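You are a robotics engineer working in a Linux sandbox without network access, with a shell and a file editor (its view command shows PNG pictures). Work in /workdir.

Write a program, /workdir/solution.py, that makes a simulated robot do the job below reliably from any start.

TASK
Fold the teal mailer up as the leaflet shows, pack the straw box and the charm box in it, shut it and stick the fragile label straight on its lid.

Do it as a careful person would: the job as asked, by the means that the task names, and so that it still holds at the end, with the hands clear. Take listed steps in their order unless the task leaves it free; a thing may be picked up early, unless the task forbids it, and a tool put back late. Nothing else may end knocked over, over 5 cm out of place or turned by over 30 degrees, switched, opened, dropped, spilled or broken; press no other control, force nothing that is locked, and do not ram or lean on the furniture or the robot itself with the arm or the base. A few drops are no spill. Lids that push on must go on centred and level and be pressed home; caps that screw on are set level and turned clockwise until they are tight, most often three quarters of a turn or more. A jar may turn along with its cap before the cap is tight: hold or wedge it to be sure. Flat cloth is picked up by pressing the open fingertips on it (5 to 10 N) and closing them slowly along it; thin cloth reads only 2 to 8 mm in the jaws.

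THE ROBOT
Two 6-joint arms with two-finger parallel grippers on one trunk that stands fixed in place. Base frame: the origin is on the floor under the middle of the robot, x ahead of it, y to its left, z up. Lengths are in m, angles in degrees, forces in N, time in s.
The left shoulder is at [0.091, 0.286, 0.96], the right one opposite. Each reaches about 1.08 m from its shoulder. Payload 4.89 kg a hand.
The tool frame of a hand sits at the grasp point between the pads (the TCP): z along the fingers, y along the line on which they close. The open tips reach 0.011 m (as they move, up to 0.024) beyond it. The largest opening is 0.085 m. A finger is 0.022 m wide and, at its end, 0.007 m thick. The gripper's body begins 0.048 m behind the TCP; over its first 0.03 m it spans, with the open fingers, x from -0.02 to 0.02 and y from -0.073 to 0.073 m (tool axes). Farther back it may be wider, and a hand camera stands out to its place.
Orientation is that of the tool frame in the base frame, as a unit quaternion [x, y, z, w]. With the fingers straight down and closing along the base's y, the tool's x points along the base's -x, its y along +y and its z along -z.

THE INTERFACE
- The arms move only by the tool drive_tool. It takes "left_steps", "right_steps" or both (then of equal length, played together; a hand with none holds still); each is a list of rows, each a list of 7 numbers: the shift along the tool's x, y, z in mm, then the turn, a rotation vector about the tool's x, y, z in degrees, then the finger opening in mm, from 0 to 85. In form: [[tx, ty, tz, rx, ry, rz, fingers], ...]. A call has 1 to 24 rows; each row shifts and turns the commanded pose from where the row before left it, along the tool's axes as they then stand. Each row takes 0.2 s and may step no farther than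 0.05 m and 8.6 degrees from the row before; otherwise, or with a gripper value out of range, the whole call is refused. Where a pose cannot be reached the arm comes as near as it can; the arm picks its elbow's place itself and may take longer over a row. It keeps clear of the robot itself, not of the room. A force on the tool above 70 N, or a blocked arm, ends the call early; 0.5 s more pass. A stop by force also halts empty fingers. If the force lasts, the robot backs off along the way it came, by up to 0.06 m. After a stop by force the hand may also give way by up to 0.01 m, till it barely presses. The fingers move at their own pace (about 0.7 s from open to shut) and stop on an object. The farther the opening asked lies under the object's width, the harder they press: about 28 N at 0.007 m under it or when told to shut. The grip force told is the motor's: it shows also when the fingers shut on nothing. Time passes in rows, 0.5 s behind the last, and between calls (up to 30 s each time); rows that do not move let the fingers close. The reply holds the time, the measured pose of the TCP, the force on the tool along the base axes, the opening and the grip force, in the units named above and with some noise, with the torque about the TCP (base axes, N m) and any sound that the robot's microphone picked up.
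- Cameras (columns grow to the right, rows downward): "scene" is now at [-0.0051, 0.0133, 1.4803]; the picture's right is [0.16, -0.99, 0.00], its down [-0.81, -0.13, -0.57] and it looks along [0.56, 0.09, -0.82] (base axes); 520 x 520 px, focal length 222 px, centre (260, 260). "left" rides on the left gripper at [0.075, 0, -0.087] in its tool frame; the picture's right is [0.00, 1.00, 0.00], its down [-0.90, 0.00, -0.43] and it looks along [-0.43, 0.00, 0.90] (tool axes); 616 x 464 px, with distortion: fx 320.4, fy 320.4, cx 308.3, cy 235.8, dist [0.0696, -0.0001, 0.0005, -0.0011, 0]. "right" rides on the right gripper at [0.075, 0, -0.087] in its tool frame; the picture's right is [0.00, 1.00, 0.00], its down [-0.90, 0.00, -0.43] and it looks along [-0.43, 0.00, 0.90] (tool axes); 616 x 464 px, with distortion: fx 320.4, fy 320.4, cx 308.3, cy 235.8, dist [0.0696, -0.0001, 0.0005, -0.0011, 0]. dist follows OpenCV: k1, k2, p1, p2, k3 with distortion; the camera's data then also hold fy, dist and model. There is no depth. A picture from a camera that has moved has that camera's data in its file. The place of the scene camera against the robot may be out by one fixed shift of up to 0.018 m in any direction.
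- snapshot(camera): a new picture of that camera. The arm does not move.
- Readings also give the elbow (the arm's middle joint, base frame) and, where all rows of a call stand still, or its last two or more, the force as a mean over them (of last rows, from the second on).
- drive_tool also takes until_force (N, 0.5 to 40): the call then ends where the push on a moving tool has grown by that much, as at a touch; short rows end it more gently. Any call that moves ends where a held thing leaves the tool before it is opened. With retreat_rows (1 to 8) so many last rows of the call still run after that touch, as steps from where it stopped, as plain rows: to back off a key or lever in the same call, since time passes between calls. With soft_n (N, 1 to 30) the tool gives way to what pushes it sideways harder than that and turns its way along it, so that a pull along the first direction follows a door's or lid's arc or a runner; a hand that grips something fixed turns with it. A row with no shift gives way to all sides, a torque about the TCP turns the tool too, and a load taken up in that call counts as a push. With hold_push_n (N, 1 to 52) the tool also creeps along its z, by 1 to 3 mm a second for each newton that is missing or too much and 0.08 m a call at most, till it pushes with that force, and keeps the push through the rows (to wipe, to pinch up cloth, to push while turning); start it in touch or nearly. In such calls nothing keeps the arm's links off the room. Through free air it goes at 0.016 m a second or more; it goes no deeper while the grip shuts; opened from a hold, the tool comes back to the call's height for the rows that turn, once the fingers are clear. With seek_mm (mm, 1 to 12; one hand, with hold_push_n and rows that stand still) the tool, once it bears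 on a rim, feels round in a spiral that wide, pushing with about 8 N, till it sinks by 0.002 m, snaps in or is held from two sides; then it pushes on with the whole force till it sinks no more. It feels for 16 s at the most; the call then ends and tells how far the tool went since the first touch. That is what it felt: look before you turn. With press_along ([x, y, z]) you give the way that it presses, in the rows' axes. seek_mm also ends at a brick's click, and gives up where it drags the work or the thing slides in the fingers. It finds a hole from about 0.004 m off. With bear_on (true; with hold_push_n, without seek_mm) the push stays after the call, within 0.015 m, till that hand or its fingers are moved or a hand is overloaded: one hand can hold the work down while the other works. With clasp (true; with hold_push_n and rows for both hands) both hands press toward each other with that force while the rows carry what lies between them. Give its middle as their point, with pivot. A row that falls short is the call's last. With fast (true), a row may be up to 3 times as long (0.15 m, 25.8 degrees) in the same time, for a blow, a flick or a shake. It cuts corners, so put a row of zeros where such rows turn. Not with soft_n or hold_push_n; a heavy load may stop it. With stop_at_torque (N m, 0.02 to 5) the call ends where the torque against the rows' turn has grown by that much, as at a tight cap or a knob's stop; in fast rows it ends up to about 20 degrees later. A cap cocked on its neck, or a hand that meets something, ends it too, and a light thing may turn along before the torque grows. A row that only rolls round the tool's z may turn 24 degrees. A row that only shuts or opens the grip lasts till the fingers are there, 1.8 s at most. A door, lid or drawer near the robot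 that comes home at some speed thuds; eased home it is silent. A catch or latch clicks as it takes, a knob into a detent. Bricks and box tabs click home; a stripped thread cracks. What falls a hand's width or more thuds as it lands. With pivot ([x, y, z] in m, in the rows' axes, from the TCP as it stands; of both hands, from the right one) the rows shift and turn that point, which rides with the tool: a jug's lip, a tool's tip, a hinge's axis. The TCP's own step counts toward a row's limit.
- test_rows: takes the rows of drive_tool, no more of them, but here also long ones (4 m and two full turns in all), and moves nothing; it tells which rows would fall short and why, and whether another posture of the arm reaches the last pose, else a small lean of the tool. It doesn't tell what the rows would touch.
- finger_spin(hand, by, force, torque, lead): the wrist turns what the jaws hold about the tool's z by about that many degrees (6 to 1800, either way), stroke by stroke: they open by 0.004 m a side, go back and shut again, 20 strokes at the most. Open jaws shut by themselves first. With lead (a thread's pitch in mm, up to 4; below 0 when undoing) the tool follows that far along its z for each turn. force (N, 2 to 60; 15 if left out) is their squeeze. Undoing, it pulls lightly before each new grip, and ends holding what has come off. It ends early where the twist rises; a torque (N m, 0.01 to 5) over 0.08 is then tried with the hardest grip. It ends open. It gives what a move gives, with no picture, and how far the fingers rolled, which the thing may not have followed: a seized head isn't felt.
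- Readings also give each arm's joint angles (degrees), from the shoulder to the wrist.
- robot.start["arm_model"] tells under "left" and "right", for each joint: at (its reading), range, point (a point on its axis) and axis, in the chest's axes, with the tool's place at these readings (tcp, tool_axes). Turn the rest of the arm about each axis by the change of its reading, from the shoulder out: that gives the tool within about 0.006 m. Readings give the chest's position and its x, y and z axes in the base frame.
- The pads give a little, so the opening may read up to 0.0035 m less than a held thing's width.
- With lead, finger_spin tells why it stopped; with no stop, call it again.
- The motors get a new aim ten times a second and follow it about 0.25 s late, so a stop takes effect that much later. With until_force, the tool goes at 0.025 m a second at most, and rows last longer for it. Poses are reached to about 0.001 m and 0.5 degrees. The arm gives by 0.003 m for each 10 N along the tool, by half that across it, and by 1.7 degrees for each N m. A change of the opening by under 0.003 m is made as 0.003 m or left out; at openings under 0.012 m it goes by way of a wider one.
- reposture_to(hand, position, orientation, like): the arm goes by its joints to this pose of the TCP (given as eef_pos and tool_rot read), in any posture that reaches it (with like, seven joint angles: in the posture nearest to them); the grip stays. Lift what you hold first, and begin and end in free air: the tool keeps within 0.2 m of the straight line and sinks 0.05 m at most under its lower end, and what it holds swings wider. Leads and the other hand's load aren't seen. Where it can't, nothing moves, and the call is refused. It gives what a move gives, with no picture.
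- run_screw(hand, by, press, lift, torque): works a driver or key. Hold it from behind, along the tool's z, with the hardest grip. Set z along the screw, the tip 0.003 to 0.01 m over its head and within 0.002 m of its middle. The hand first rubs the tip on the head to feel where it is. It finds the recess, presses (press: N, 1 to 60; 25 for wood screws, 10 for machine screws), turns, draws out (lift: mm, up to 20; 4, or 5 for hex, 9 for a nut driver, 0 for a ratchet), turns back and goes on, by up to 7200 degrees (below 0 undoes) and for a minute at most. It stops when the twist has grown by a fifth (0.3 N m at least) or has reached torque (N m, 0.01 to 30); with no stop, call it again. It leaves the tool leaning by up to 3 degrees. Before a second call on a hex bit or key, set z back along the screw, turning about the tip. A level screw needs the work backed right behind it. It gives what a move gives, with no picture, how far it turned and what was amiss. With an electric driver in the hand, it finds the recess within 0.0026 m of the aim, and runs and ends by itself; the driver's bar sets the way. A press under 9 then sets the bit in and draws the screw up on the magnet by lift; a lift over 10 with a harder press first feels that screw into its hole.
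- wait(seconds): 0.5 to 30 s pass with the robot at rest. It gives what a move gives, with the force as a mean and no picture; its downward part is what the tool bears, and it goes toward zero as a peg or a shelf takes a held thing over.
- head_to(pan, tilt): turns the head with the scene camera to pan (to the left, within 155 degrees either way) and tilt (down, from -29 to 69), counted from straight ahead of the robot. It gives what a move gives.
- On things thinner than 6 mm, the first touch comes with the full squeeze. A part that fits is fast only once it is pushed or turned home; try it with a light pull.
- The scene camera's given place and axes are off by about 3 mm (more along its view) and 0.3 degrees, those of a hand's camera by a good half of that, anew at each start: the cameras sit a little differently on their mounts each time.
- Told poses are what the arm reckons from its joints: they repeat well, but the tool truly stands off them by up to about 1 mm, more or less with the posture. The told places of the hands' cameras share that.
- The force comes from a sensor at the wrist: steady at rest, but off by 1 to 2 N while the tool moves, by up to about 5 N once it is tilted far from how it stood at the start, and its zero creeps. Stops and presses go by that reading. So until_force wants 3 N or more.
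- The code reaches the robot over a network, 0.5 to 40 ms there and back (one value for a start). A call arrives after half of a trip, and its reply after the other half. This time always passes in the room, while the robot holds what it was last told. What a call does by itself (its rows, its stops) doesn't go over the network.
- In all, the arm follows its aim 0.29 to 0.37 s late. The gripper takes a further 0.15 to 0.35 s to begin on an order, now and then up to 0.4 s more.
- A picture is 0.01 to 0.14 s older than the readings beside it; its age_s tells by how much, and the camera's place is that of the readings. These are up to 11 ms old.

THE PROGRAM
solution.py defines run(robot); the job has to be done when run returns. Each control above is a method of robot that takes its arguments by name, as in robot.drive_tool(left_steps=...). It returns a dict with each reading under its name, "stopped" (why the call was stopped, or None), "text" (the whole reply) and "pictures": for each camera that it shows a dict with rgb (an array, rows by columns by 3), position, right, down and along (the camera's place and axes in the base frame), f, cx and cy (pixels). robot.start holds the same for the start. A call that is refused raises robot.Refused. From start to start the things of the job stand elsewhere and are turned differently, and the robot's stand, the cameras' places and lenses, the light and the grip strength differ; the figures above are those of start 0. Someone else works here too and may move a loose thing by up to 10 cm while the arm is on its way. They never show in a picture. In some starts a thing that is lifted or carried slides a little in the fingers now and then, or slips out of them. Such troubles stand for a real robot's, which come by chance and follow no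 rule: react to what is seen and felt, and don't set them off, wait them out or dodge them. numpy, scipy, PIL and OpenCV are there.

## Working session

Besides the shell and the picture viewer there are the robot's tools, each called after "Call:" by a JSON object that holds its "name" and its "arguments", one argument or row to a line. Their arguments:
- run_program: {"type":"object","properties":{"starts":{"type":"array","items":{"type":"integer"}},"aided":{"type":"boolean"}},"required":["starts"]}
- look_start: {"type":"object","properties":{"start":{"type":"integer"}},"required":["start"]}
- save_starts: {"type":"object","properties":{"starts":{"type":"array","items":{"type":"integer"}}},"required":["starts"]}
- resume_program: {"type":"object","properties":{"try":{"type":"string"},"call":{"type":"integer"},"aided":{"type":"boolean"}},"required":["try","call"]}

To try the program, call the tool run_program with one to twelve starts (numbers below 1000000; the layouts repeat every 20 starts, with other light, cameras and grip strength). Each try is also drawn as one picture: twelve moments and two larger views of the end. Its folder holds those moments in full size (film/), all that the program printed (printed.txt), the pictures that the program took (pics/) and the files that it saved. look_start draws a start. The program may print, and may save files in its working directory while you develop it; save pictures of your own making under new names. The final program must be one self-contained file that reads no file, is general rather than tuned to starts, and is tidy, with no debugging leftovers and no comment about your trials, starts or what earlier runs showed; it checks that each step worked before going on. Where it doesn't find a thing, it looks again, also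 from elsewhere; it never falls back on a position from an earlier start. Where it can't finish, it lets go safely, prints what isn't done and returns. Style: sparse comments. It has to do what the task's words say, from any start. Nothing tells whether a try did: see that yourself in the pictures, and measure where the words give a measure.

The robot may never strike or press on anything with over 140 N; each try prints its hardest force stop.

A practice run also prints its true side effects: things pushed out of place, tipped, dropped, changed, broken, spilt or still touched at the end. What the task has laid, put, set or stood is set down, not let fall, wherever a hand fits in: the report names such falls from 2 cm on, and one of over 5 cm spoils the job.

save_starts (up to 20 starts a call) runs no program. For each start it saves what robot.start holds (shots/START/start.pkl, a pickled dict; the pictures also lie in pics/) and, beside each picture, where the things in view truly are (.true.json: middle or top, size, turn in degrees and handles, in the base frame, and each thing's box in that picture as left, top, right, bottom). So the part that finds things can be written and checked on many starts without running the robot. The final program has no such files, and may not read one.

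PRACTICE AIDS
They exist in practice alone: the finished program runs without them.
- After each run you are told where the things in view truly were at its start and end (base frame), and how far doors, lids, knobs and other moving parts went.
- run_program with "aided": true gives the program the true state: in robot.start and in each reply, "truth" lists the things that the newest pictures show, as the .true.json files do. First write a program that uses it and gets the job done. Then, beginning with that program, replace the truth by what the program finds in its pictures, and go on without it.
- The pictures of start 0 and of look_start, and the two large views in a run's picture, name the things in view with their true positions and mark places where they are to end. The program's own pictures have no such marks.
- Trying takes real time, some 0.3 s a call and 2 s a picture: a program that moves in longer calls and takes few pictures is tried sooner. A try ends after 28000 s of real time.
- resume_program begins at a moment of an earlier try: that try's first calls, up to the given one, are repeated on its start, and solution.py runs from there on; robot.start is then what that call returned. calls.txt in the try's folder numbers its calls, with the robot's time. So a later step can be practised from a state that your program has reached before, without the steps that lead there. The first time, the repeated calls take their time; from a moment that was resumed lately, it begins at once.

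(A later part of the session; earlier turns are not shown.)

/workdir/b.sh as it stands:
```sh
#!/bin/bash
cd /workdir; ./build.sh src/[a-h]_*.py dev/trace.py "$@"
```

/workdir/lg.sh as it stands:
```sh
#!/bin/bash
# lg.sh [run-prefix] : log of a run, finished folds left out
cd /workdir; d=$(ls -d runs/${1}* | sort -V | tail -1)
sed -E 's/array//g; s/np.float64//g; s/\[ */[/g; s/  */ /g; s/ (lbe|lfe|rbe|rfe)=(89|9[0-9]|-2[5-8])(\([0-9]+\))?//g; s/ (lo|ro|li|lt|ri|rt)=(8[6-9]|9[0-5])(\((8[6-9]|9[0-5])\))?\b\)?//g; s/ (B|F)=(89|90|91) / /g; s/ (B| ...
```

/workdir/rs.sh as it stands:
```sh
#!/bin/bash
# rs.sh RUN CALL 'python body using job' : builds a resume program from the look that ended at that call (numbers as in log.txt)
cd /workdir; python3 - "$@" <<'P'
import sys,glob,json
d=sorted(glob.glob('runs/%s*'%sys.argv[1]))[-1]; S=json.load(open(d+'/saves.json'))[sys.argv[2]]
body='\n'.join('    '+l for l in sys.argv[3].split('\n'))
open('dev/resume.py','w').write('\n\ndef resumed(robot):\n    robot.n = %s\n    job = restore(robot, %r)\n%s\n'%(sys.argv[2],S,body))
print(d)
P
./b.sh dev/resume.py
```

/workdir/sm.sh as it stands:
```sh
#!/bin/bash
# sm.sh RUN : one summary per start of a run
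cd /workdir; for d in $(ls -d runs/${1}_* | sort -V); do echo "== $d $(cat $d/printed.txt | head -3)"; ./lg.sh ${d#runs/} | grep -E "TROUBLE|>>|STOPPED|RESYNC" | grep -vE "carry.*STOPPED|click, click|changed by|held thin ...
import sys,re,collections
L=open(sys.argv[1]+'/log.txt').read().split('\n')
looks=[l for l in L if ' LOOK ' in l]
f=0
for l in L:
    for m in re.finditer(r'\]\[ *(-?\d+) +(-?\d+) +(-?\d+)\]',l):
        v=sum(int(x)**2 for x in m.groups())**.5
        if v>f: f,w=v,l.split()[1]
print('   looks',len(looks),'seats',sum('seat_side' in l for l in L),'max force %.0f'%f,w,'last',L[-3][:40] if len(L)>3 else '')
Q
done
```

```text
truly, at the end (base frame, m): fragile label middle [0.511, -0.116, 0.806], turned -91.0 degrees; teal mailer right wall top middle [0.513, -0.202, 0.806], turned to 93.0 degrees (shut 90.0, open 0.0); teal mailer left wall top middle [0.511, 0.008, 0.806], turned to 92.6 degrees (shut 90.0, open 0.0); teal mailer right outer wall middle [0.513, -0.205, 0.774], turned to 89.6 degrees (shut 90.0, open 0.0); teal mailer left outer wall middle [0.511, 0.012, 0.774], turned to 89.6 degrees (shut 90.0, open 0.0); teal mailer right lid wing middle [0.513, -0.19, 0.78], turned to 98.5 degrees (shut 90.0, open 0.0); teal mailer right inner wall middle [0.512, -0.198, 0.774], turned to 86.4 degrees (shut 90.0, open 0.0); teal mailer left lid wing middle [0.511, -0.004, 0.78], turned to 98.9 degrees (shut 90.0, open 0.0); teal mailer left inner wall middle [0.511, 0.005, 0.774], turned to 86.8 degrees (shut 90.0, open 0.0); teal mailer lid middle [0.513, -0.097, 0.804], turned to 91.5 degrees (shut 90.0, open 0.0); teal mailer front wall middle [0.445, -0.097, 0.774], turned to 89.6 degrees (shut 90.0, open 0.0); teal mailer tuck flap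 middle [0.448, -0.097, 0.773], turned to 88.1 degrees (shut 90.0, open 0.0); label feeder middle [0.632, -0.441, 0.777], turned -75.0 degrees; teal mailer back wall middle [0.578, -0.096, 0.774], turned to 90.6 degrees (shut 90.0, open 0.0)
truly, parts that move: teal mailer right back ear turns from 90 (shut) to 0 (open) degrees: 0 at the start, -62.2 to 164.1 on the way, 89.6 at the end; teal mailer right inner wall turns from 90 (shut) to 0 (open) degrees: 0 at the start, 0 to 109.3 on the way, 86.4 at the end; teal mailer right wall top turns from 90 (shut) to 0 (open) degrees: 0 at the start, -0.3 to 98.8 on the way, 93 at the end; teal mailer right outer wall turns from 90 (shut) to 0 (open) degrees: 0 at the start, -0.1 to 90.5 on the way, 89.6 at the end; teal mailer right lid wing turns from 90 (shut) to 0 (open) degrees: 0 at the start, 0 to 167.2 on the way, 98.5 at the end; teal mailer left inner wall turns from 90 (shut) to 0 (open) degrees: 0 at the start, 0 to 111.2 on the way, 86.8 at the end; teal mailer left wall top turns from 90 (shut) to 0 (open) degrees: 0 at the start, 0 to 97.8 on the way, 92.6 at the end; teal mailer left back ear turns from 90 (shut) to 0 (open) degrees: 0 at the start, -62.2 to 165.6 on the way, 89.6 at the end

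start 112: the program ran to its end; ended at 700 s after 358 calls; force stops 0; side effects: none; picture: runs/093_start112/film.png
truly, at the start (base frame, m): teal mailer middle [0.573, -0.019, 0.741], turned -99.0 degrees; straw box middle [0.635, 0.299, 0.749], turned -102.0 degrees; teal mailer inside top [0.577, -0.019, 0.743], turned -99.0 degrees; charm box middle [0.74, 0.297, 0.75], turned -88.0 degrees; fragile label middle [0.673, -0.436, 0.815], turned -77.0 degrees; teal mailer right wall top middle [0.545, -0.193, 0.741], turned to 0.0 degrees (shut 90.0, open 0.0); teal mailer right inner wall middle [0.539, -0.228, 0.741], turned to 0.0 degrees (shut 90.0, open 0.0); teal mailer right outer wall middle [0.551, -0.158, 0.741], turned to 0.0 degrees (shut 90.0, open 0.0); teal mailer right front ear middle [0.455, -0.136, 0.741], turned to 0.0 degrees (shut 90.0, open 0.0); teal mailer left inner wall middle [0.607, 0.191, 0.741], turned to 0.0 degrees (shut 90.0, open 0.0); teal mailer right back ear middle [0.648, -0.168, 0.741], turned to 0.0 degrees (shut 90.0, open 0.0); teal mailer left wall top middle [0.602, 0.156, 0.741], turned to 0.0 degrees (shut 90.0, open 0.0); teal mailer left outer wall middle [0.596, 0.12, 0.741], turned to 0.0 degrees (shut 90.0, open 0.0); teal mailer left front ear middle [0.499, 0.13, 0.741], turned to -0.0 degrees (shut 90.0, open 0.0); teal mailer front wall middle [0.476, -0.003, 0.741], turned to 0.0 degrees (shut 90.0, open 0.0); teal mailer left back ear middle [0.691, 0.099, 0.741], turned to 0.0 degrees (shut 90.0, open 0.0)
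truly, at the end (base frame, m): fragile label middle [0.568, -0.085, 0.806], turned -91.0 degrees; teal mailer left wall top middle [0.57, 0.037, 0.806], turned to 91.8 degrees (shut 90.0, open 0.0); teal mailer right wall top middle [0.572, -0.174, 0.806], turned to 93.2 degrees (shut 90.0, open 0.0); teal mailer left outer wall middle [0.569, 0.04, 0.774], turned to 89.6 degrees (shut 90.0, open 0.0); teal mailer right outer wall middle [0.572, -0.177, 0.774], turned to 89.6 degrees (shut 90.0, open 0.0); teal mailer left lid wing middle [0.57, 0.025, 0.78], turned to 98.0 degrees (shut 90.0, open 0.0); teal mailer left inner wall middle [0.57, 0.033, 0.774], turned to 87.6 degrees (shut 90.0, open 0.0); teal mailer right lid wing middle [0.572, -0.161, 0.78], turned to 99.9 degrees (shut 90.0, open 0.0); teal mailer right inner wall middle [0.572, -0.17, 0.774], turned to 86.2 degrees (shut 90.0, open 0.0); teal mailer lid middle [0.571, -0.069, 0.804], turned to 91.5 degrees (shut 90.0, open 0.0); teal mailer front wall middle [0.504, -0.069, 0.774], turned to 89.4 degrees (shut 90.0, open 0.0); teal mailer tuck flap middle [0.507, -0.069, 0.773], turned to 88.1 degrees (shut 90.0, open 0.0); teal mailer back wall middle [0.637, -0.068, 0.774], turned to 90.6 degrees (shut 90.0, open 0.0); label feeder middle [0.71, -0.427, 0.777], turned -78.0 degrees
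truly, parts that move: teal mailer right wall top turns from 90 (shut) to 0 (open) degrees: 0 at the start, -0.3 to 98.5 on the way, 93.2 at the end; teal mailer right inner wall turns from 90 (shut) to 0 (open) degrees: 0 at the start, 0 to 109.8 on the way, 86.2 at the end; teal mailer right outer wall turns from 90 (shut) to 0 (open) degrees: 0 at the start, -0.1 to 90.5 on the way, 89.6 at the end; teal mailer right front ear turns from 90 (shut) to 0 (open) degrees: 0 at the start, -10.8 to 163.5 on the way, 89.6 at the end; teal mailer left inner wall turns from 90 (shut) to 0 (open) degrees: 0 at the start, 0 to 110.9 on the way, 87.6 at the end; teal mailer right back ear turns from 90 (shut) to 0 (open) degrees: 0 at the start, -58.3 to 168.2 on the way, 89.6 at the end; teal mailer left wall top turns from 90 (shut) to 0 (open) degrees: 0 at the start, 0 to 98.9 on the way, 91.8 at the end; teal mailer left outer wall turns from 90 (shut) to 0 (open) degrees: 0 at the start, -0.1 to 90.6 on the way, 89.6 at the end

start 113: the program ran to its end; ended at 119 s after 92 calls; force stops 4, the hardest at 70 N; side effects: none; picture: runs/093_start113/film.png
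truly, at the start (base frame, m): teal mailer middle [0.644, -0.022, 0.741], turned -159.0 degrees; straw box middle [0.623, 0.331, 0.749], turned -102.0 degrees; teal mailer inside top [0.646, -0.026, 0.743], turned -159.0 degrees; charm box middle [0.733, 0.28, 0.75], turned -75.0 degrees; fragile label middle [0.693, -0.417, 0.815], turned -81.0 degrees; teal mailer right lid wing middle [0.6, -0.25, 0.741], turned to 0.0 degrees (shut 90.0, open 0.0); teal mailer right back ear middle [0.552, -0.161, 0.741], turned to 0.0 degrees (shut 90.0, open 0.0); teal mailer lid middle [0.713, -0.206, 0.741], turned to 0.0 degrees (shut 90.0, open 0.0); teal mailer back wall middle [0.679, -0.115, 0.741], turned to -0.0 degrees (shut 90.0, open 0.0); teal mailer tuck flap middle [0.746, -0.294, 0.741], turned to -0.0 degrees (shut 90.0, open 0.0); label feeder middle [0.73, -0.411, 0.777], turned -81.0 degrees; teal mailer right outer wall middle [0.512, -0.072, 0.741], turned to -0.0 degrees (shut 90.0, open 0.0); teal mailer right wall top middle [0.479, -0.085, 0.741], turned to -0.0 degrees (shut 90.0, open 0.0); teal mailer right inner wall middle [0.446, -0.097, 0.741], turned to -0.0 degrees (shut 90.0, open 0.0); teal mailer left lid wing middle [0.828, -0.165, 0.741], turned to 0.0 degrees (shut 90.0, open 0.0); teal mailer left back ear middle [0.805, -0.066, 0.741], turned to 0.0 degrees (shut 90.0, open 0.0)
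truly, at the end (base frame, m): teal mailer middle [0.554, -0.024, 0.742], turned -109.0 degrees; straw box middle [0.623, 0.331, 0.749], turned -102.0 degrees; teal mailer inside top [0.557, -0.026, 0.743], turned -109.0 degrees; charm box middle [0.733, 0.28, 0.75], turned -75.0 degrees; teal mailer right inner wall middle [0.483, -0.224, 0.742], turned to 0.0 degrees (shut 90.0, open 0.0); teal mailer left inner wall middle [0.624, 0.176, 0.742], turned to 0.0 degrees (shut 90.0, open 0.0); teal mailer right wall top middle [0.495, -0.191, 0.742], turned to 0.0 degrees (shut 90.0, open 0.0); teal mailer left wall top middle [0.612, 0.143, 0.742], turned to 0.0 degrees (shut 90.0, open 0.0); teal mailer right front ear middle [0.417, -0.119, 0.742], turned to 0.0 degrees (shut 90.0, open 0.0); teal mailer left front ear middle [0.506, 0.135, 0.742], turned to 0.1 degrees (shut 90.0, open 0.0); teal mailer right outer wall middle [0.507, -0.157, 0.742], turned to -0.0 degrees (shut 90.0, open 0.0); teal mailer left outer wall middle [0.6, 0.109, 0.742], turned to -0.0 degrees (shut 90.0, open 0.0); teal mailer right back ear middle [0.601, -0.184, 0.742], turned to 0.0 degrees (shut 90.0, open 0.0); teal mailer left back ear middle [0.691, 0.071, 0.742], turned to 0.0 degrees (shut 90.0, open 0.0); teal mailer front wall middle [0.46, 0.009, 0.742], turned to 0.0 degrees (shut 90.0, open 0.0); teal mailer back wall middle [0.647, -0.057, 0.742], turned to -0.0 degrees (shut 90.0, open 0.0)
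truly, parts that move: teal mailer right lid wing turns from 90 (shut) to 0 (open) degrees: 0 at the start, 0 to 0 on the way, 0 at the end; teal mailer right back ear turns from 90 (shut) to 0 (open) degrees: 0 at the start, 0 to 0 on the way, 0 at the end; teal mailer lid turns from 90 (shut) to 0 (open) degrees: 0 at the start, 0 to 0 on the way, 0 at the end; teal mailer back wall turns from 90 (shut) to 0 (open) degrees: -0 at the start, -0 to -0 on the way, -0 at the end; teal mailer tuck flap turns from 90 (shut) to 0 (open) degrees: -0 at the start, -0 to -0 on the way, -0 at the end; teal mailer right outer wall turns from 90 (shut) to 0 (open) degrees: -0 at the start, -0 to -0 on the way, -0 at the end; teal mailer right wall top turns from 90 (shut) to 0 (open) degrees: -0 at the start, -0 to -0 on the way, 0 at the end; teal mailer right inner wall turns from 90 (shut) to 0 (open) degrees: -0 at the start, -0 to -0 on the way, 0 at the end
Stopped: the mailer is not at the table's edge (stopped in row 6 (right hand): the force on the tool passed its limit at 70 N (the readings are from after the stop); the commanded pose is now the measured one). Not done: squaring the mailer up, folding the front and back wall, folding the ears, locking the side walls, packing the boxes, turning the lid's flaps in, shutting the lid, sticking the label on.

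start 115: the program ran to its end; ended at 664 s after 332 calls; force stops 0; side effects: none; picture: runs/093_start115/film.png
truly, at the start (base frame, m): teal mailer middle [0.664, -0.01, 0.741], turned -97.0 degrees; straw box middle [0.663, 0.371, 0.749], turned -106.0 degrees; teal mailer inside top [0.668, -0.01, 0.743], turned -97.0 degrees; charm box middle [0.761, 0.339, 0.75], turned -115.0 degrees; fragile label middle [0.707, -0.349, 0.815], turned -88.0 degrees; teal mailer right inner wall middle [0.639, -0.22, 0.741], turned to 0.0 degrees (shut 90.0, open 0.0); teal mailer right wall top middle [0.643, -0.185, 0.741], turned to 0.0 degrees (shut 90.0, open 0.0); teal mailer right outer wall middle [0.647, -0.15, 0.741], turned to 0.0 degrees (shut 90.0, open 0.0); label feeder middle [0.745, -0.348, 0.777], turned -88.0 degrees; teal mailer right back ear middle [0.745, -0.155, 0.741], turned to 0.0 degrees (shut 90.0, open 0.0); teal mailer right front ear middle [0.551, -0.132, 0.741], turned to -0.0 degrees (shut 90.0, open 0.0); teal mailer right lid wing middle [0.846, -0.154, 0.741], turned to 0.0 degrees (shut 90.0, open 0.0); teal mailer back wall middle [0.763, -0.021, 0.741], turned to -0.0 degrees (shut 90.0, open 0.0); teal mailer front wall middle [0.566, 0.002, 0.741], turned to 0.0 degrees (shut 90.0, open 0.0); teal mailer lid middle [0.859, -0.033, 0.741], turned to 0.0 degrees (shut 90.0, open 0.0); teal mailer left front ear middle [0.583, 0.136, 0.741], turned to -0.0 degrees (shut 90.0, open 0.0)
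truly, at the end (base frame, m): fragile label middle [0.621, -0.002, 0.806], turned -91.0 degrees; teal mailer left wall top middle [0.628, 0.124, 0.806], turned to 92.1 degrees (shut 90.0, open 0.0); teal mailer right wall top middle [0.619, -0.086, 0.806], turned to 93.3 degrees (shut 90.0, open 0.0); teal mailer left outer wall middle [0.628, 0.127, 0.774], turned to 89.6 degrees (shut 90.0, open 0.0); teal mailer right outer wall middle [0.618, -0.09, 0.774], turned to 89.6 degrees (shut 90.0, open 0.0); teal mailer left lid wing middle [0.627, 0.112, 0.78], turned to 98.2 degrees (shut 90.0, open 0.0); teal mailer right lid wing middle [0.62, -0.075, 0.78], turned to 98.3 degrees (shut 90.0, open 0.0); teal mailer left inner wall middle [0.627, 0.12, 0.774], turned to 87.3 degrees (shut 90.0, open 0.0); teal mailer right inner wall middle [0.619, -0.082, 0.774], turned to 86.1 degrees (shut 90.0, open 0.0); teal mailer lid middle [0.624, 0.019, 0.804], turned to 91.5 degrees (shut 90.0, open 0.0); teal mailer front wall middle [0.556, 0.022, 0.774], turned to 89.4 degrees (shut 90.0, open 0.0); teal mailer tuck flap middle [0.56, 0.022, 0.773], turned to 88.1 degrees (shut 90.0, open 0.0); label feeder middle [0.745, -0.347, 0.777], turned -88.0 degrees; teal mailer back wall middle [0.689, 0.016, 0.774], turned to 90.6 degrees (shut 90.0, open 0.0)
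truly, parts that move: teal mailer right inner wall turns from 90 (shut) to 0 (open) degrees: 0 at the start, 0 to 109.6 on the way, 86.1 at the end; teal mailer right wall top turns from 90 (shut) to 0 (open) degrees: 0 at the start, -0.3 to 98.1 on the way, 93.3 at the end; teal mailer right outer wall turns from 90 (shut) to 0 (open) degrees: 0 at the start, 0 to 90.5 on the way, 89.6 at the end; teal mailer right back ear turns from 90 (shut) to 0 (open) degrees: 0 at the start, -61.1 to 166.8 on the way, 89.6 at the end; teal mailer right front ear turns from 90 (shut) to 0 (open) degrees: -0 at the start, -6.7 to 162.3 on the way, 89.6 at the end; teal mailer right lid wing turns from 90 (shut) to 0 (open) degrees: 0 at the start, 0 to 166.9 on the way, 98.3 at the end; teal mailer back wall turns from 90 (shut) to 0 (open) degrees: -0 at the start, -0 to 157.1 on the way, 90.6 at the end; teal mailer front wall turns from 90 (shut) to 0 (open) degrees: 0 at the start, 0 to 138.1 on the way, 89.4 at the end
```

```bash
cd /workdir; ./sm.sh 093 | cut -c1-200; ./lg.sh 093_start113 | head -50
```

```text
== runs/093_start103 
#141 RESYNC left [-1.1 0.7 1.1] 0.1
#250 RESYNC right [0.9 -0.5 -0.8] 0.1
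#275 RESYNC left [0.6 0.3 -1.4] 0.3
#328 RESYNC right [1.5 0.3 1. ] 0.3
   looks 25 seats 9 max force 31 fold_back:1001 last #331 LOOK label_on_lid:1527 moved [0.3 0
== runs/093_start104 
 >> 17 stopped in row 17 (left hand): the force on the tool passed its limit at 70 N (the readings are from after the stop); the commanded pose is now the measured one
#17 slide:882 STOPPED | l[-96 58 -3][0 0 1] w0.0/17 r[155 -242 -4][-1 -2 2] w0.0/19 | [30 -88 -1] -24 t0 
#17 TROUBLE Failed('stopped in row 17 (left hand): the force on the tool passed its limit at 70 N (the readings are from after the stop); the commanded pose is now the me
#159 RESYNC left [-1. -0.4 1.2] 0.3
#236 RESYNC left [-1.5 -1. -0.2] 0.3
#304 RESYNC right [1.3 0.1 0.1] 0.2
   looks 26 seats 10 max force 31 fold_back:1001 last #350 LOOK label_on_lid:1527 moved [-0.  
== runs/093_start105 
#141 RESYNC left [-0.3 -1.1 1.2] 0.2
#220 TROUBLE Failed('the straw box is not in the jaws') ['move_box', 'carry']
#228 RESYNC left [1.2 0.3 1.1] 0.3
#289 RESYNC right [1.3 0.1 -0.9] 0.3
   looks 26 seats 8 max force 30 fold_back:1001 last #355 LOOK label_on_lid:1527 moved [ 2.1 
== runs/093_start106 
#47 RESYNC left [-1.2 -0.3 0.7] 0.3
#89 RESYNC left [1.4 0.2 0.7] 0.3
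#101 RESYNC right [0.4 1.2 -1.3] 0.5
#339 RESYNC left [1.1 -0.2 -1. ] 0.1
   looks 25 seats 8 max force 32 fold_back:1001 last #342 LOOK label_on_lid:1527 moved [0.6 0
== runs/093_start107 
#142 RESYNC left [0.3 0.1 1.6] 0.3
#333 RESYNC right [1.4 0.2 0.8] 0.3
   looks 25 seats 12 max force 29 fold_back:1001 last #336 LOOK label_on_lid:1527 moved [2.7 0
== runs/093_start108 
#129 RESYNC left [-0.7 -0.9 -0.9] 0.2
#179 RESYNC left [-0.8 0.7 -1.4] 0.4
#179 RESYNC right [1.2 0.5 0.1] 0.3
#257 RESYNC left [-1. -0.1 -1.2] 0.4
   looks 25 seats 12 max force 32 fold_back:1001 last #336 LOOK label_on_lid:1527 moved [0.4 0
== runs/093_start109 Stopped: the label is not on the lid (the label was not found). Not done: sticking the label on.
#91 RESYNC right [1.2 1.4 0.1] 0.3
#103 RESYNC right [-0.8 -0.6 0.9] 0.4
#218 RESYNC right [0.9 -0.7 -0.8] 0.2
#269 RESYNC left [-0.2 -1. -0.9] 0.2
 >> 322 stopped in row 5 (left hand): the force on the tool passed its limit at 70 N (the readings are from after the stop); the commanded pose is now the measured one
#322 lay:1497 STOPPED | l[10 1 77][3 -1 8] w0.0/30 r[66 -38 89][0 2 0] w10.0/0 | lw=98 L=91 rw=99 T=88
#322 TROUBLE Failed('stopped in row 5 (left hand): the force on the tool passed its limit at 70 N (the readings are from after the stop); the commanded pose is now the me
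#333 RESYNC left [0.4 0.5 -2.9] 0.5
#356 TROUBLE Failed('the label was not found') ['stick_label', 'peel', 'hover', 'search', 'search']
#388 TROUBLE Failed('the label was not found') ['stick_label', 'peel', 'hover', 'search', 'search']
#420 TROUBLE Failed('the label was not found') ['stick_label', 'peel', 'hover', 'search', 'search']
#432 TROUBLE Failed('the label is not on the lid (the label was not found)') ['label_lid']
   looks 28 seats 9 max force 31 fold_back:1001 last #438 withdraw:741 | l[-205  -54  200][1 
== runs/093_start110 
#48 RESYNC left [-1.2 -0.5 0.6] 0.4
#114 RESYNC left [1.1 0.1 -0.7] 0.3
#114 RESYNC right [0.4 -0.6 0.3] 0.7
#264 RESYNC left [-0.4 1.1 -0.8] 0.1
#328 RESYNC left [0.3 -0.9 1.6] 0.5
   looks 25 seats 8 max force 33 fold_back:1001 last #331 LOOK label_on_lid:1527 moved [ 0.2 
== runs/093_start111 
#74 RESYNC left [0.3 -1.4 0.8] 0.3
#91 RESYNC right [1.2 0.4 -0.6] 0.5
#277 RESYNC left [1.8 -0.1 -0.6] 0.4
   looks 25 seats 8 max force 32 fold_back:1001 last #331 LOOK label_on_lid:1527 moved [0.2 0
== runs/093_start112 
#73 RESYNC left [-0.6 -0.8 1. ] 0.4
#244 TROUBLE Failed('the charm box is not in the jaws') ['move_box', 'carry']
#275 RESYNC left [-1.3 0.5 -0.8] 0.2
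#292 RESYNC left [1.3 0. 0.8] 0.2
   looks 26 seats 12 max force 31 fold_back:1001 last #358 LOOK label_on_lid:1527 moved [0.1 1
== runs/093_start113 Stopped: the mailer is not at the table's edge (stopped in row 6 (right hand): the force on the tool passed its limit at 70 N (the readings are from after the stop); the commanded
 >> 15 stopped in row 21 (right hand): the force on the tool passed its limit at 70 N (the readings are from after the stop); the commanded pose is now the measured on
#15 slide:882 STOPPED | l[9 -217 -2][0 0 0] w0.0/17 r[178 133 -2][1 -1 0] w0.0/17 | [93 -38 0] 39 t0 
#15 TROUBLE Failed('stopped in row 21 (right hand): the force on the tool passed its limit at 70 N (the readings are from after the stop); the commanded pose is now the m
#22 RESYNC right [-1. -0.8 0.5] 0.3
#28 RESYNC left [1.2 0.3 -0.6] 0.3
#28 RESYNC right [1.3 0.9 0.2] 0.3
 >> 37 stopped in row 4 (right hand): the force on the tool passed its limit at 70 N (the readings are from after the stop); the commanded pose is now the measured one
#37 slide:882 STOPPED | l[-168 -91 -2][1 1 0] w0.0/17 r[167 105 -2][0 0 0] w0.0/17 | [1 1 0] 4 t0 
#37 TROUBLE Failed('stopped in row 4 (right hand): the force on the tool passed its limit at 70 N (the readings are from after the stop); the commanded pose is now the me
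 >> 57 stopped in row 3 (right hand): the force on the tool passed its limit at 70 N (the readings are from after the stop); the commanded pose is now the measured one
#57 slide:882 STOPPED | l[-175 -85 -2][0 0 0] w0.0/17 r[174 90 -2][0 -1 2] w0.0/17 | [2 0 0] 
#57 TROUBLE Failed('stopped in row 3 (right hand): the force on the tool passed its limit at 70 N (the readings are from after the stop); the commanded pose is now the me
 >> 77 stopped in row 6 (right hand): the force on the tool passed its limit at 70 N (the readings are from after the stop); the commanded pose is now the measured one
#77 slide:882 STOPPED | l[-162 -95 -2][-1 0 1] w0.0/17 r[161 122 -2][0 -1 0] w0.0/17 | [1 8 0] 8 t0 
#77 TROUBLE Failed('stopped in row 6 (right hand): the force on the tool passed its limit at 70 N (the readings are from after the stop); the commanded pose is now the me
#86 TROUBLE Failed("the mailer is not at the table's edge (stopped in row 6 (right hand): the force on the tool passed its limit at 70 N (the readings are from after the 
   looks 8 seats 0 max force 5 slide:878 last #92 withdraw:741 | l[-206  -55  200][ 0 
== runs/093_start115 
#106 RESYNC right [0.5 1.7 0.3] 0.5
#112 RESYNC left [0.4 0. 1.3] 0.5
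#265 RESYNC left [-0.9 0.4 -1.2] 0.5
#329 RESYNC right [-0. -1.4 -0.3] 0.4
   looks 25 seats 8 max force 32 fold_back:1001 last #332 LOOK label_on_lid:1527 moved [0.3 0
#1 survey:772 | l[-220 40 240][0 0 0] w0.0/17 r[260 39 240][0 -1 0] w0.0/17 | [22 -6 1] -69 t0 
#5 slide:858 | l[-182 -86 109][0 0 0] w0.0/17 r[182 85 110][0 0 1] w0.0/17 | [0 -2 -1] 
#6 slide:859 | l[-182 -85 60][1 0 1] w0.0/16 r[182 85 60][0 -1 0] w0.0/16 | [0 -2 -1] 
#9 LOOK slide:861 moved [-1.6 -2.2] -0.5 err [1 0 -1] 1 t0 sup ['169/178', '34/40', '56/57'] 0.7s | B=-2(-0) lo=-2(0)
#10 slide:866 | l[-182 -86 6][0 1 1] w0.0/17 r[182 85 6][0 0 0] w0.0/17 | [1 0 -1] 1 t0 
#11 slide:874 | l[-182 -86 0][0 1 1] w0.0/17 r[182 85 0][0 0 0] w0.0/17 | [1 0 -1] 1 t0 
#12 slide:874 | l[-182 -86 -2][0 0 1] w0.0/17 r[182 86 -2][0 0 0] w0.0/17 | [1 0 -1] 1 t0 
#13 slide:874 | l[-182 -86 -2][0 0 4] w0.0/16 r[182 86 -2][1 0 3] w0.0/17 | [1 0 -1] 1 t0 
#14 slide:878 | l[-177 -81 -2][-2 -1 3] w0.0/17 r[177 81 -2][2 1 3] w0.0/16 | [1 0 -1] 1 t0 
 >> 15 stopped in row 21 (right hand): the force on the tool passed its limit at 70 N (the readings are from after the stop); the commanded pose is now the measured on
#15 slide:882 STOPPED | l[9 -217 -2][0 0 0] w0.0/17 r[178 133 -2][1 -1 0] w0.0/17 | [93 -38 0] 39 t0 
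#15 TROUBLE Failed('stopped in row 21 (right hand): the force on the tool passed its limit at 70 N (the readings are from after the stop); the commanded pose is now the measured one') ['slide', 'drive']
#16 withdraw:738 | l[8 -216 48][0 1 0] w0.0/17 r[178 133 -2][1 -1 0] w0.0/17 | [93 -38 0] 39 t0 
#17 withdraw:739 | l[9 -217 199][1 1 0] w0.0/17 r[178 133 -2][1 -1 0] w0.0/17 | [93 -38 0] 39 t0 
#18 withdraw:738 | l[9 -217 200][0 0 0] w0.0/17 r[178 133 48][0 0 0] w0.0/16 | [93 -38 0] 39 t0 
#19 withdraw:739 | l[9 -217 200][0 1 0] w0.0/17 r[178 133 200][1 0 0] w0.0/17 | [93 -38 0] 39 t0 
#20 withdraw:741 | l[-206 -55 200][0 -1 0] w0.0/17 r[178 133 200][1 0 0] w0.0/17 | [93 -38 0] 39 t0 
#21 withdraw:741 | l[-206 -55 200][0 0 0] w0.0/16 r[206 -55 200][0 0 0] w0.0/17 | [93 -38 0] 39 t0 
#22 wait | l[-206 -55 200][0 0 0] w0.0/17 r[206 -55 201][0 0 0] w0.0/17 | [93 -38 0] 39 t0 
#22 RESYNC right [-1. -0.8 0.5] 0.3
#25 LOOK bring_to_edge:1541 moved [93.1 -39.1] 39.3 err [1 1 0] sup ['137/195', '172/175', '174/182'] 1.7s | lfe=-2 lw=2(0) rbe=-2(-0) ro=-2(-0)
#26 slide:858 | l[-183 -85 110][1 1 1] w0.0/17 r[180 87 110][0 0 0] w0.0/17 | [1 1 0] 
#27 slide:859 | l[-183 -85 59][1 1 1] w0.0/17 r[180 86 60][0 0 0] w0.0/17 | [1 1 0] 
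#28 wait | l[-183 -85 59][1 1 1] w0.0/17 r[181 86 60][0 0 0] w0.0/17 | [1 1 0] 
#28 RESYNC left [1.2 0.3 -0.6] 0.3
#28 RESYNC right [1.3 0.9 0.2] 0.3
#31 LOOK slide:861 moved [1.5 1.9] -0.7 err [-1 -1 0] sup ['177/181', '34/35', '53/54'] 0.8s | ro=-2(-0)
#32 slide:866 | l[-181 -85 6][1 0 1] w0.0/17 r[182 85 6][0 0 1] w0.0/17 | [-1 -1 0] 
#33 slide:874 | l[-182 -85 0][1 -1 1] w0.0/17 r[182 85 0][0 0 0] w0.0/16 | [-1 -1 0] 
#34 slide:874 | l[-181 -85 -1][0 0 1] w0.0/17 r[182 85 -2][0 -1 1] w0.0/17 | [-1 -1 0] 
#35 slide:874 | l[-181 -85 -2][0 0 3] w0.0/17 r[182 85 -2][0 -1 3] w0.0/17 | [-1 -1 0] 
#36 slide:878 | l[-177 -81 -2][-1 -1 4] w0.0/16 r[176 81 -2][1 2 2] w0.0/16 | [-1 -1 0] 
 >> 37 stopped in row 4 (right hand): the force on the tool passed its limit at 70 N (the readings are from after the stop); the commanded pose is now the measured one
#37 slide:882 STOPPED | l[-168 -91 -2][1 1 0] w0.0/17 r[167 105 -2][0 0 0] w0.0/17 | [1 1 0] 4 t0 
#37 TROUBLE Failed('stopped in row 4 (right hand): the force on the tool passed its limit at 70 N (the readings are from after the stop); the commanded pose is now the measured one') ['slide', 'drive']
#38 withdraw:738 | l[-168 -90 48][1 1 0] w0.0/17 r[167 105 -2][0 0 0] w0.0/17 | [1 2 0] 4 t0 
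#39 withdraw:739 | l[-168 -91 200][0 0 1] w0.0/17 r[167 105 -2][0 0 0] w0.0/17 | [1 2 0] 4 t0 
#40 withdraw:738 | l[-168 -91 200][1 0 1] w0.0/17 r[167 105 48][0 0 0] w0.0/18 | [1 2 0] 4 t0 
#41 withdraw:739 | l[-168 -91 199][0 0 1] w0.0/17 r[167 104 200][0 0 0] w0.0/17 | [1 2 0] 4 t0 
#42 withdraw:741 | l[-206 -55 200][0 0 -1] w0.0/17 r[167 104 200][0 -1 0] w0.0/17 | [1 2 0] 4 t0 
#43 withdraw:741 | l[-206 -55 200][1 0 -2] w0.0/17 r[206 -55 200][1 -1 1] w0.0/17 | [1 2 0] 4 t0 
#46 LOOK bring_to_edge:1541 moved [0.7 -0.1] 4.6 err [0 2 0] sup ['210/215', '188/192', '177/182'] 0.9s | 
#47 slide:858 | l[-183 -85 110][0 0 0] w0.0/17 r[182 86 109][0 -1 0] w0.0/17 | [0 2 0] 
#48 slide:859 | l[-183 -86 60][1 0 1] w0.0/17 r[182 86 59][0 0 0] w0.0/17 | [0 2 0] 
#51 LOOK slide:861 moved [-1.8 2.4] -0.8 err [2 0 0] sup ['180/185', '28/36', '56/57'] 0.8s | B=-2(-0) lo=-2(-0)
#52 slide:866 | l[-183 -85 6][1 0 1] w0.0/17 r[183 86 6][0 -1 0] w0.0/17 | [2 0 0] 
#53 slide:874 | l[-183 -85 0][1 0 1] w0.0/17 r[183 85 -1][0 0 0] w0.0/17 | [2 0 0] 
#54 slide:874 | l[-183 -85 -1][1 0 1] w0.0/17 r[183 85 -2][0 0 1] w0.0/17 | [2 0 0] 
#55 slide:874 | l[-183 -85 -2][0 -1 4] w0.0/17 r[183 85 -2][1 -1 5] w0.0/17 | [2 0 0] 
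#56 slide:878 | l[-178 -80 -2][-1 -2 4] w0.0/17 r[178 81 -2][2 1 5] w0.0/17 | [2 0 0] 
```

```bash
cd /workdir; ./lg.sh 093_start109 | grep -A42 -E "^#29[89] " | cut -c1-190 | head -48; sed -n 1495,1498p runs/093_start109/solution.py; ls runs/093_start109/film runs/093_start109/pics | head -150 | tr '\n' ' '
```

```text
#298 shut:1290 | l[-89 79 21][0 -1 -1] w0.0/29 r[-71 -43 65][1 -1 7] w50.4/1 | [1 -1 1] lw=98 L=90 rw=99 T=90
#299 wait | l[-89 79 21][0 -1 -2] w0.0/28 r[-71 -43 65][0 -1 7] w50.4/1 | [1 -1 1] lw=98 L=90 rw=99 T=89
#300 shut:1294 | l[-89 79 21][0 -1 -2] w0.0/29 r[-70 -26 116][0 0 0] w50.1/0 | [1 -1 1] lw=98 L=90 rw=99 T=89
#301 let_go:726 | l[-200 70 149][0 -1 -2] w0.0/29 r[-71 -26 116][0 0 0] w50.1/0 | [1 -1 1] lw=98 L=90 rw=99 T=89
#302 park:667 | l[-205 -55 200][1 0 -1] w0.0/29 r[204 -54 200][0 1 0] w0.0/29 | [1 -1 1] lw=98 L=90 rw=99
#303 lid_stands_open:1624 | l[-205 -55 200][0 0 -1] w84.8/0 r[204 -54 200][0 1 0] w85.2/0 | [1 -1 1] lw=98 L=90 rw=99
#308 LOOK shut_lid:1638 moved [-0.2 -1. ] 0.5 err [1 0 1] sup ['260/274', '99/104', '96/115'] 0.7s | lw=96(98) L=91(86)(93) rw=96(99) T=89
#309 hover:1308 | l[-205 -52 200][1 0 0] w84.8/0 r[379 123 207][0 1 0] w0.0/28 | lw=98 L=90 rw=99 T=89
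#310 SPOT label (([385.9, 102.3, 75. ]), 4.1) true (([386.6, 101.7, 74.5]), 4.7, 0)
#311 peel:1452 | l[-205 -52 200][1 0 -1] w84.8/0 r[476 59 163][-1 1 0] w46.4/0 | lw=98 L=90 T=89
#312 peel:1453 | l[-205 -52 200][1 0 -1] w84.8/0 r[415 69 83][0 1 0] w46.4/0 | lw=98 L=90 T=89
#313 peel:1454 | l[-205 -53 200][0 -1 -1] w84.8/0 r[415 69 83][2 0 0] w0.4/31 | lw=98 L=90 T=89
#314 peel:1457 | l[-205 -52 200][0 -1 -1] w84.8/0 r[415 69 108][0 1 0] w0.4/31 | lw=98 L=90 T=89
#315 peel:1458 | l[-206 -52 200][1 0 -1] w84.8/0 r[415 59 163][-1 2 0] w0.4/31 | lw=98 L=90 T=89
#316 line_up:1472 | l[-70 10 200][0 0 -1] w0.0/30 r[415 59 163][-1 1 0] w0.4/31 | lw=98 L=90 T=89
#317 line_up:1473 | l[-70 10 199][0 0 -1] w0.0/30 r[32 -35 143][-1 1 0] w0.4/31 | lw=98 L=90 T=89
#319 lay:1495 | l[-70 10 199][0 0 0] w0.0/30 r[45 -38 74][-1 1 0] w0.4/32 | lw=98 L=90 rw=99 T=89
#321 lay:1496 | l[8 0 71][3 -3 12] w0.0/29 r[45 -38 73][-1 3 -4] w0.4/31 | lw=98 L=91 rw=99 T=89
 >> 322 stopped in row 5 (left hand): the force on the tool passed its limit at 70 N (the readings are from after the stop); the commanded pose is now the measured one
#322 lay:1497 STOPPED | l[10 1 77][3 -1 8] w0.0/30 r[66 -38 89][0 2 0] w10.0/0 | lw=98 L=91 rw=99 T=88
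#322 TROUBLE Failed('stopped in row 5 (left hand): the force on the tool passed its limit at 70 N (the readings are from after the stop); the commanded pose is now the measured one') ['stick
#323 withdraw:738 | l[-13 1 117][0 0 -1] w0.0/30 r[64 -38 89][-1 1 0] w10.0/0 | lw=98 L=91 rw=88 T=88
#324 withdraw:739 | l[-13 1 200][0 -1 -1] w0.0/30 r[64 -38 89][-1 1 0] w10.0/0 | lw=98 L=91 rw=88 T=88
#325 withdraw:737 | l[-13 1 200][1 0 -1] w0.0/30 r[64 -38 89][-1 1 0] w17.9/0 | lw=98 L=91 rw=87 T=88
#326 withdraw:738 | l[-13 1 200][1 0 -1] w0.0/30 r[108 -39 113][-1 1 0] w17.9/0 | lw=98 L=55 rw=89 T=67
#327 withdraw:739 | l[-13 1 201][0 0 -1] w0.0/30 r[108 -39 200][-1 1 0] w17.9/0 | lw=98 L=55 rw=89 T=67
#328 withdraw:741 | l[-206 -55 197][1 0 -1] w0.0/30 r[107 -39 200][-1 1 0] w17.9/0 | lw=98 L=55 rw=89 T=67
#329 withdraw:741 | l[-206 -54 197][1 0 -1] w0.0/30 r[205 -56 199][0 1 0] w0.0/31 | lw=98 L=55 rw=89 T=67
#330 label_on_lid:1524 | l[49 0 185][1 1 0] w0.0/30 r[205 -55 200][0 1 0] w0.0/32 | lw=98 L=55 rw=89 T=67
#332 park:667 | l[-205 -55 197][1 0 -1] w0.0/30 r[205 -55 200][0 1 0] w0.0/31 | L=55 rw=89 T=67
#333 wait | l[-206 -55 197][1 0 -1] w0.0/30 r[205 -55 199][0 1 0] w0.0/31 | L=55 rw=89 T=67
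#333 RESYNC left [0.4 0.5 -2.9] 0.5
#336 LOOK label_on_lid:1527 moved [-38.4 15.5] -4.2 err [0 -1 1] sup ['266/280', '75/84', '51/51'] 0.8s | lw=96 L=91(55) rw=96(89) T=89(67)
#337 hover:1308 | l[-162 -82 197][2 0 -1] w0.0/30 r[415 137 205][0 1 0] w0.0/31 | [0 -1 1] lw=98 L=55 rw=89 T=67
#338 SPOT label None true (([111. , 7.8, 93.5]), 191.9, 144)
#339 hover:1312 | l[-162 -82 197][1 0 -1] w0.0/30 r[415 137 244][0 0 0] w0.0/31 | [0 -1 1] lw=98 L=55 T=67
#340 search:1325 | l[-162 -82 197][1 0 -1] w0.0/30 r[414 137 290][0 0 0] w0.0/32 | [0 -1 1] lw=98 L=55 T=67
#341 view_from:1322 | l[-162 -82 197][1 0 -1] w0.0/30 r[416 137 289][0 0 0] w0.0/32 | [0 -1 1] lw=98 L=55 T=67
#344 view_from:1322 | l[-162 -82 197][1 0 -1] w0.0/30 r[310 44 289][0 1 0] w0.0/32 | [0 -1 1] lw=98 L=55 T=67
#347 view_from:1322 | l[-161 -82 197][1 0 0] w0.0/30 r[513 250 290][-1 1 0] w0.0/31 | [0 -1 1] lw=98 L=55 rw=89 T=67
#350 view_from:1322 | l[-162 -82 197][1 1 -1] w0.0/30 r[186 130 289][0 0 0] w0.0/32 | [0 -1 1] lw=98 L=55 T=67
#353 view_from:1322 | l[-161 -82 197][1 0 -1] w0.0/30 r[529 51 289][0 0 0] w0.0/31 | [0 -1 1] lw=98 L=55 rw=89 T=67
#356 search:1337 | l[-162 -82 197][1 0 -1] w0.0/29 r[205 -55 199][0 1 0] w0.0/31 | [0 -1 1] lw=98 L=55 T=67
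#356 TROUBLE Failed('the label was not found') ['stick_label', 'peel', 'hover', 'search', 'search']
    job.go({"right": [over_lid(40, up=10), *arc(over_lid, 40, 0, 5)]}, frame, step=6)
    job.go({"left": [((-70, 0, 190), presser, 0), *map(pin, (42, 12, 5, 0))]})
    job.go({"right": [over_lid(0, 9, out, 3) for out in (0, 0, 10, 25, 50)]}, frame)
    job.go({"left": pin(30), "right": perch("right")})
runs/093_start109/film: 00_0s.png 01_68s.png 02_136s.png 03_256s.png 04_405s.png 05_494s.png 06_644s.png 07_681s.png 08_710s.png 09_734s.png 10_742s.png 11_767s.png  runs/093_start109/pics: 000_left.json 000_left.png 000_right.json 000_right.png 000_scene.json 000_scene.png 002_scene.json 002_scene.png 003_left.json 003_left.png 004_right.json 004_right.png 007_scene.json 007_scene.png 008_left.json 008_left.png 009_right.json 009_right.png 021_scene.json 021_scene.png 022_left.json 022_left.png 023_right.json 023_right.png 024_scene.json 024_scene.png 025_left.json 025_left.png 026_right.json 026_right.png 028_left.json 028_left.png 029_right.json 029_right.png 032_left.json 032_left.png 033_right.json 033_right.png 035_left.json 035_left.png 036_right.json 036_right.png 058_scene.json 058_scene.png 059_left.json 059_left.png 060_right.json 060_right.png 071_scene.json 071_scene.png 072_left.json 072_left.png 073_right.json 073_right.png 091_scene.json 091_scene.png 092_left.json 092_left.png 093_right.json 093_right.png 112_scene.json 112_scene.png 113_left.json 113_left.png 114_right.json 114_right.png 126_scene.json 126_scene.png 127_left.json 127_left.png 128_right.json 128_right.png 134_scene.json 134_scene.png 135_left.json 135_left.png 136_right.json 136_right.png 139_scene.json 139_scene.png 140_left.json 140_left.png 141_right.json 141_right.png 151_scene.json 151_scene.png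 152_left.json 152_left.png 153_right.json 153_right.png 159_scene.json 159_scene.png 160_left.json 160_left.png 161_right.json 161_right.png 171_scene.json 171_scene.png 172_left.json 172_left.png 173_right.json 173_right.png 182_scene.json 182_scene.png 183_left.json 183_left.png 184_right.json 184_right.png 209_scene.json 209_scene.png 210_left.json 210_left.png 211_right.json 211_right.png 224_scene.json 224_scene.png 225_left.json 225_left.png 226_right.json 226_right.png 251_scene.json 251_scene.png 252_left.json 252_left.png 253_right.json 253_right.png 255_left.json 255_left.png 264_scene.json 264_scene.png 265_left.json 265_left.png 266_right.json 266_right.png 272_scene.json 
```

View /workdir/runs/093_start109/film.png

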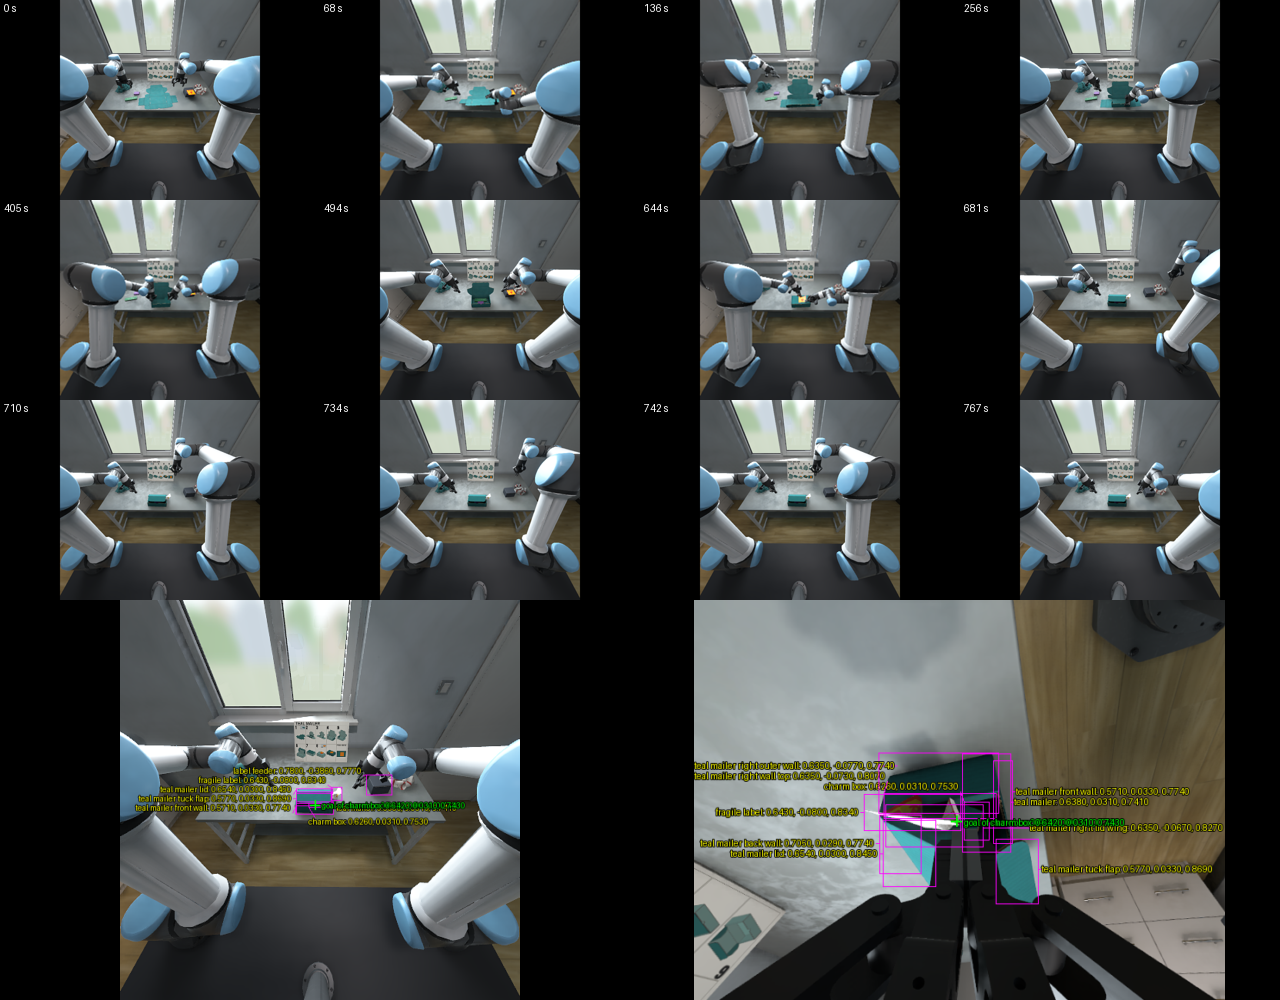

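```bash
cd /workdir; sed -n 1,60p runs/093_start113/calls.txt | tr '\n' ';' | cut -c1-900; echo; ./rs.sh 093_start113 25 'd0 = job.drive
def drive(poses, **o):
    if o.get("step") != 15: return d0(poses, **o)
    try: d0(poses, **o)
    finally: print(job.rig.reply["text"])
job.drive = drive
slide(job)'
```

```text
1 4.4 s drive_tool;2 4.5 s snapshot;3 4.6 s snapshot;4 4.9 s snapshot;5 8.7 s drive_tool;6 9.7 s drive_tool;7 9.8 s snapshot;8 9.9 s snapshot;9 10.1 s snapshot;10 12.2 s drive_tool;11 13.1 s drive_tool;12 14.0 s drive_tool;13 14.8 s drive_tool;14 15.9 s drive_tool;15 20.6 s drive_tool;16 22.1 s drive_tool;17 24.2 s drive_tool;18 25.7 s drive_tool;19 27.8 s drive_tool;20 31.5 s drive_tool;21 33.4 s drive_tool;22 34.5 s wait;23 34.5 s snapshot;24 34.7 s snapshot;25 34.8 s snapshot;26 40.0 s drive_tool;27 41.0 s drive_tool;28 42.1 s wait;29 42.1 s snapshot;30 42.3 s snapshot;31 42.4 s snapshot;32 44.5 s drive_tool;33 45.4 s drive_tool;34 46.3 s drive_tool;35 47.1 s drive_tool;36 48.2 s drive_tool;37 49.7 s drive_tool;38 51.2 s drive_tool;39 53.3 s drive_tool;40 54.8 s drive_tool;41 56.8 s drive_tool;42 59.7 s drive_tool;43 62.2 s drive_tool;44 62.2 s snapshot;45 62.4 s snapshot;46 62.5 s sn

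runs/093_start113
```

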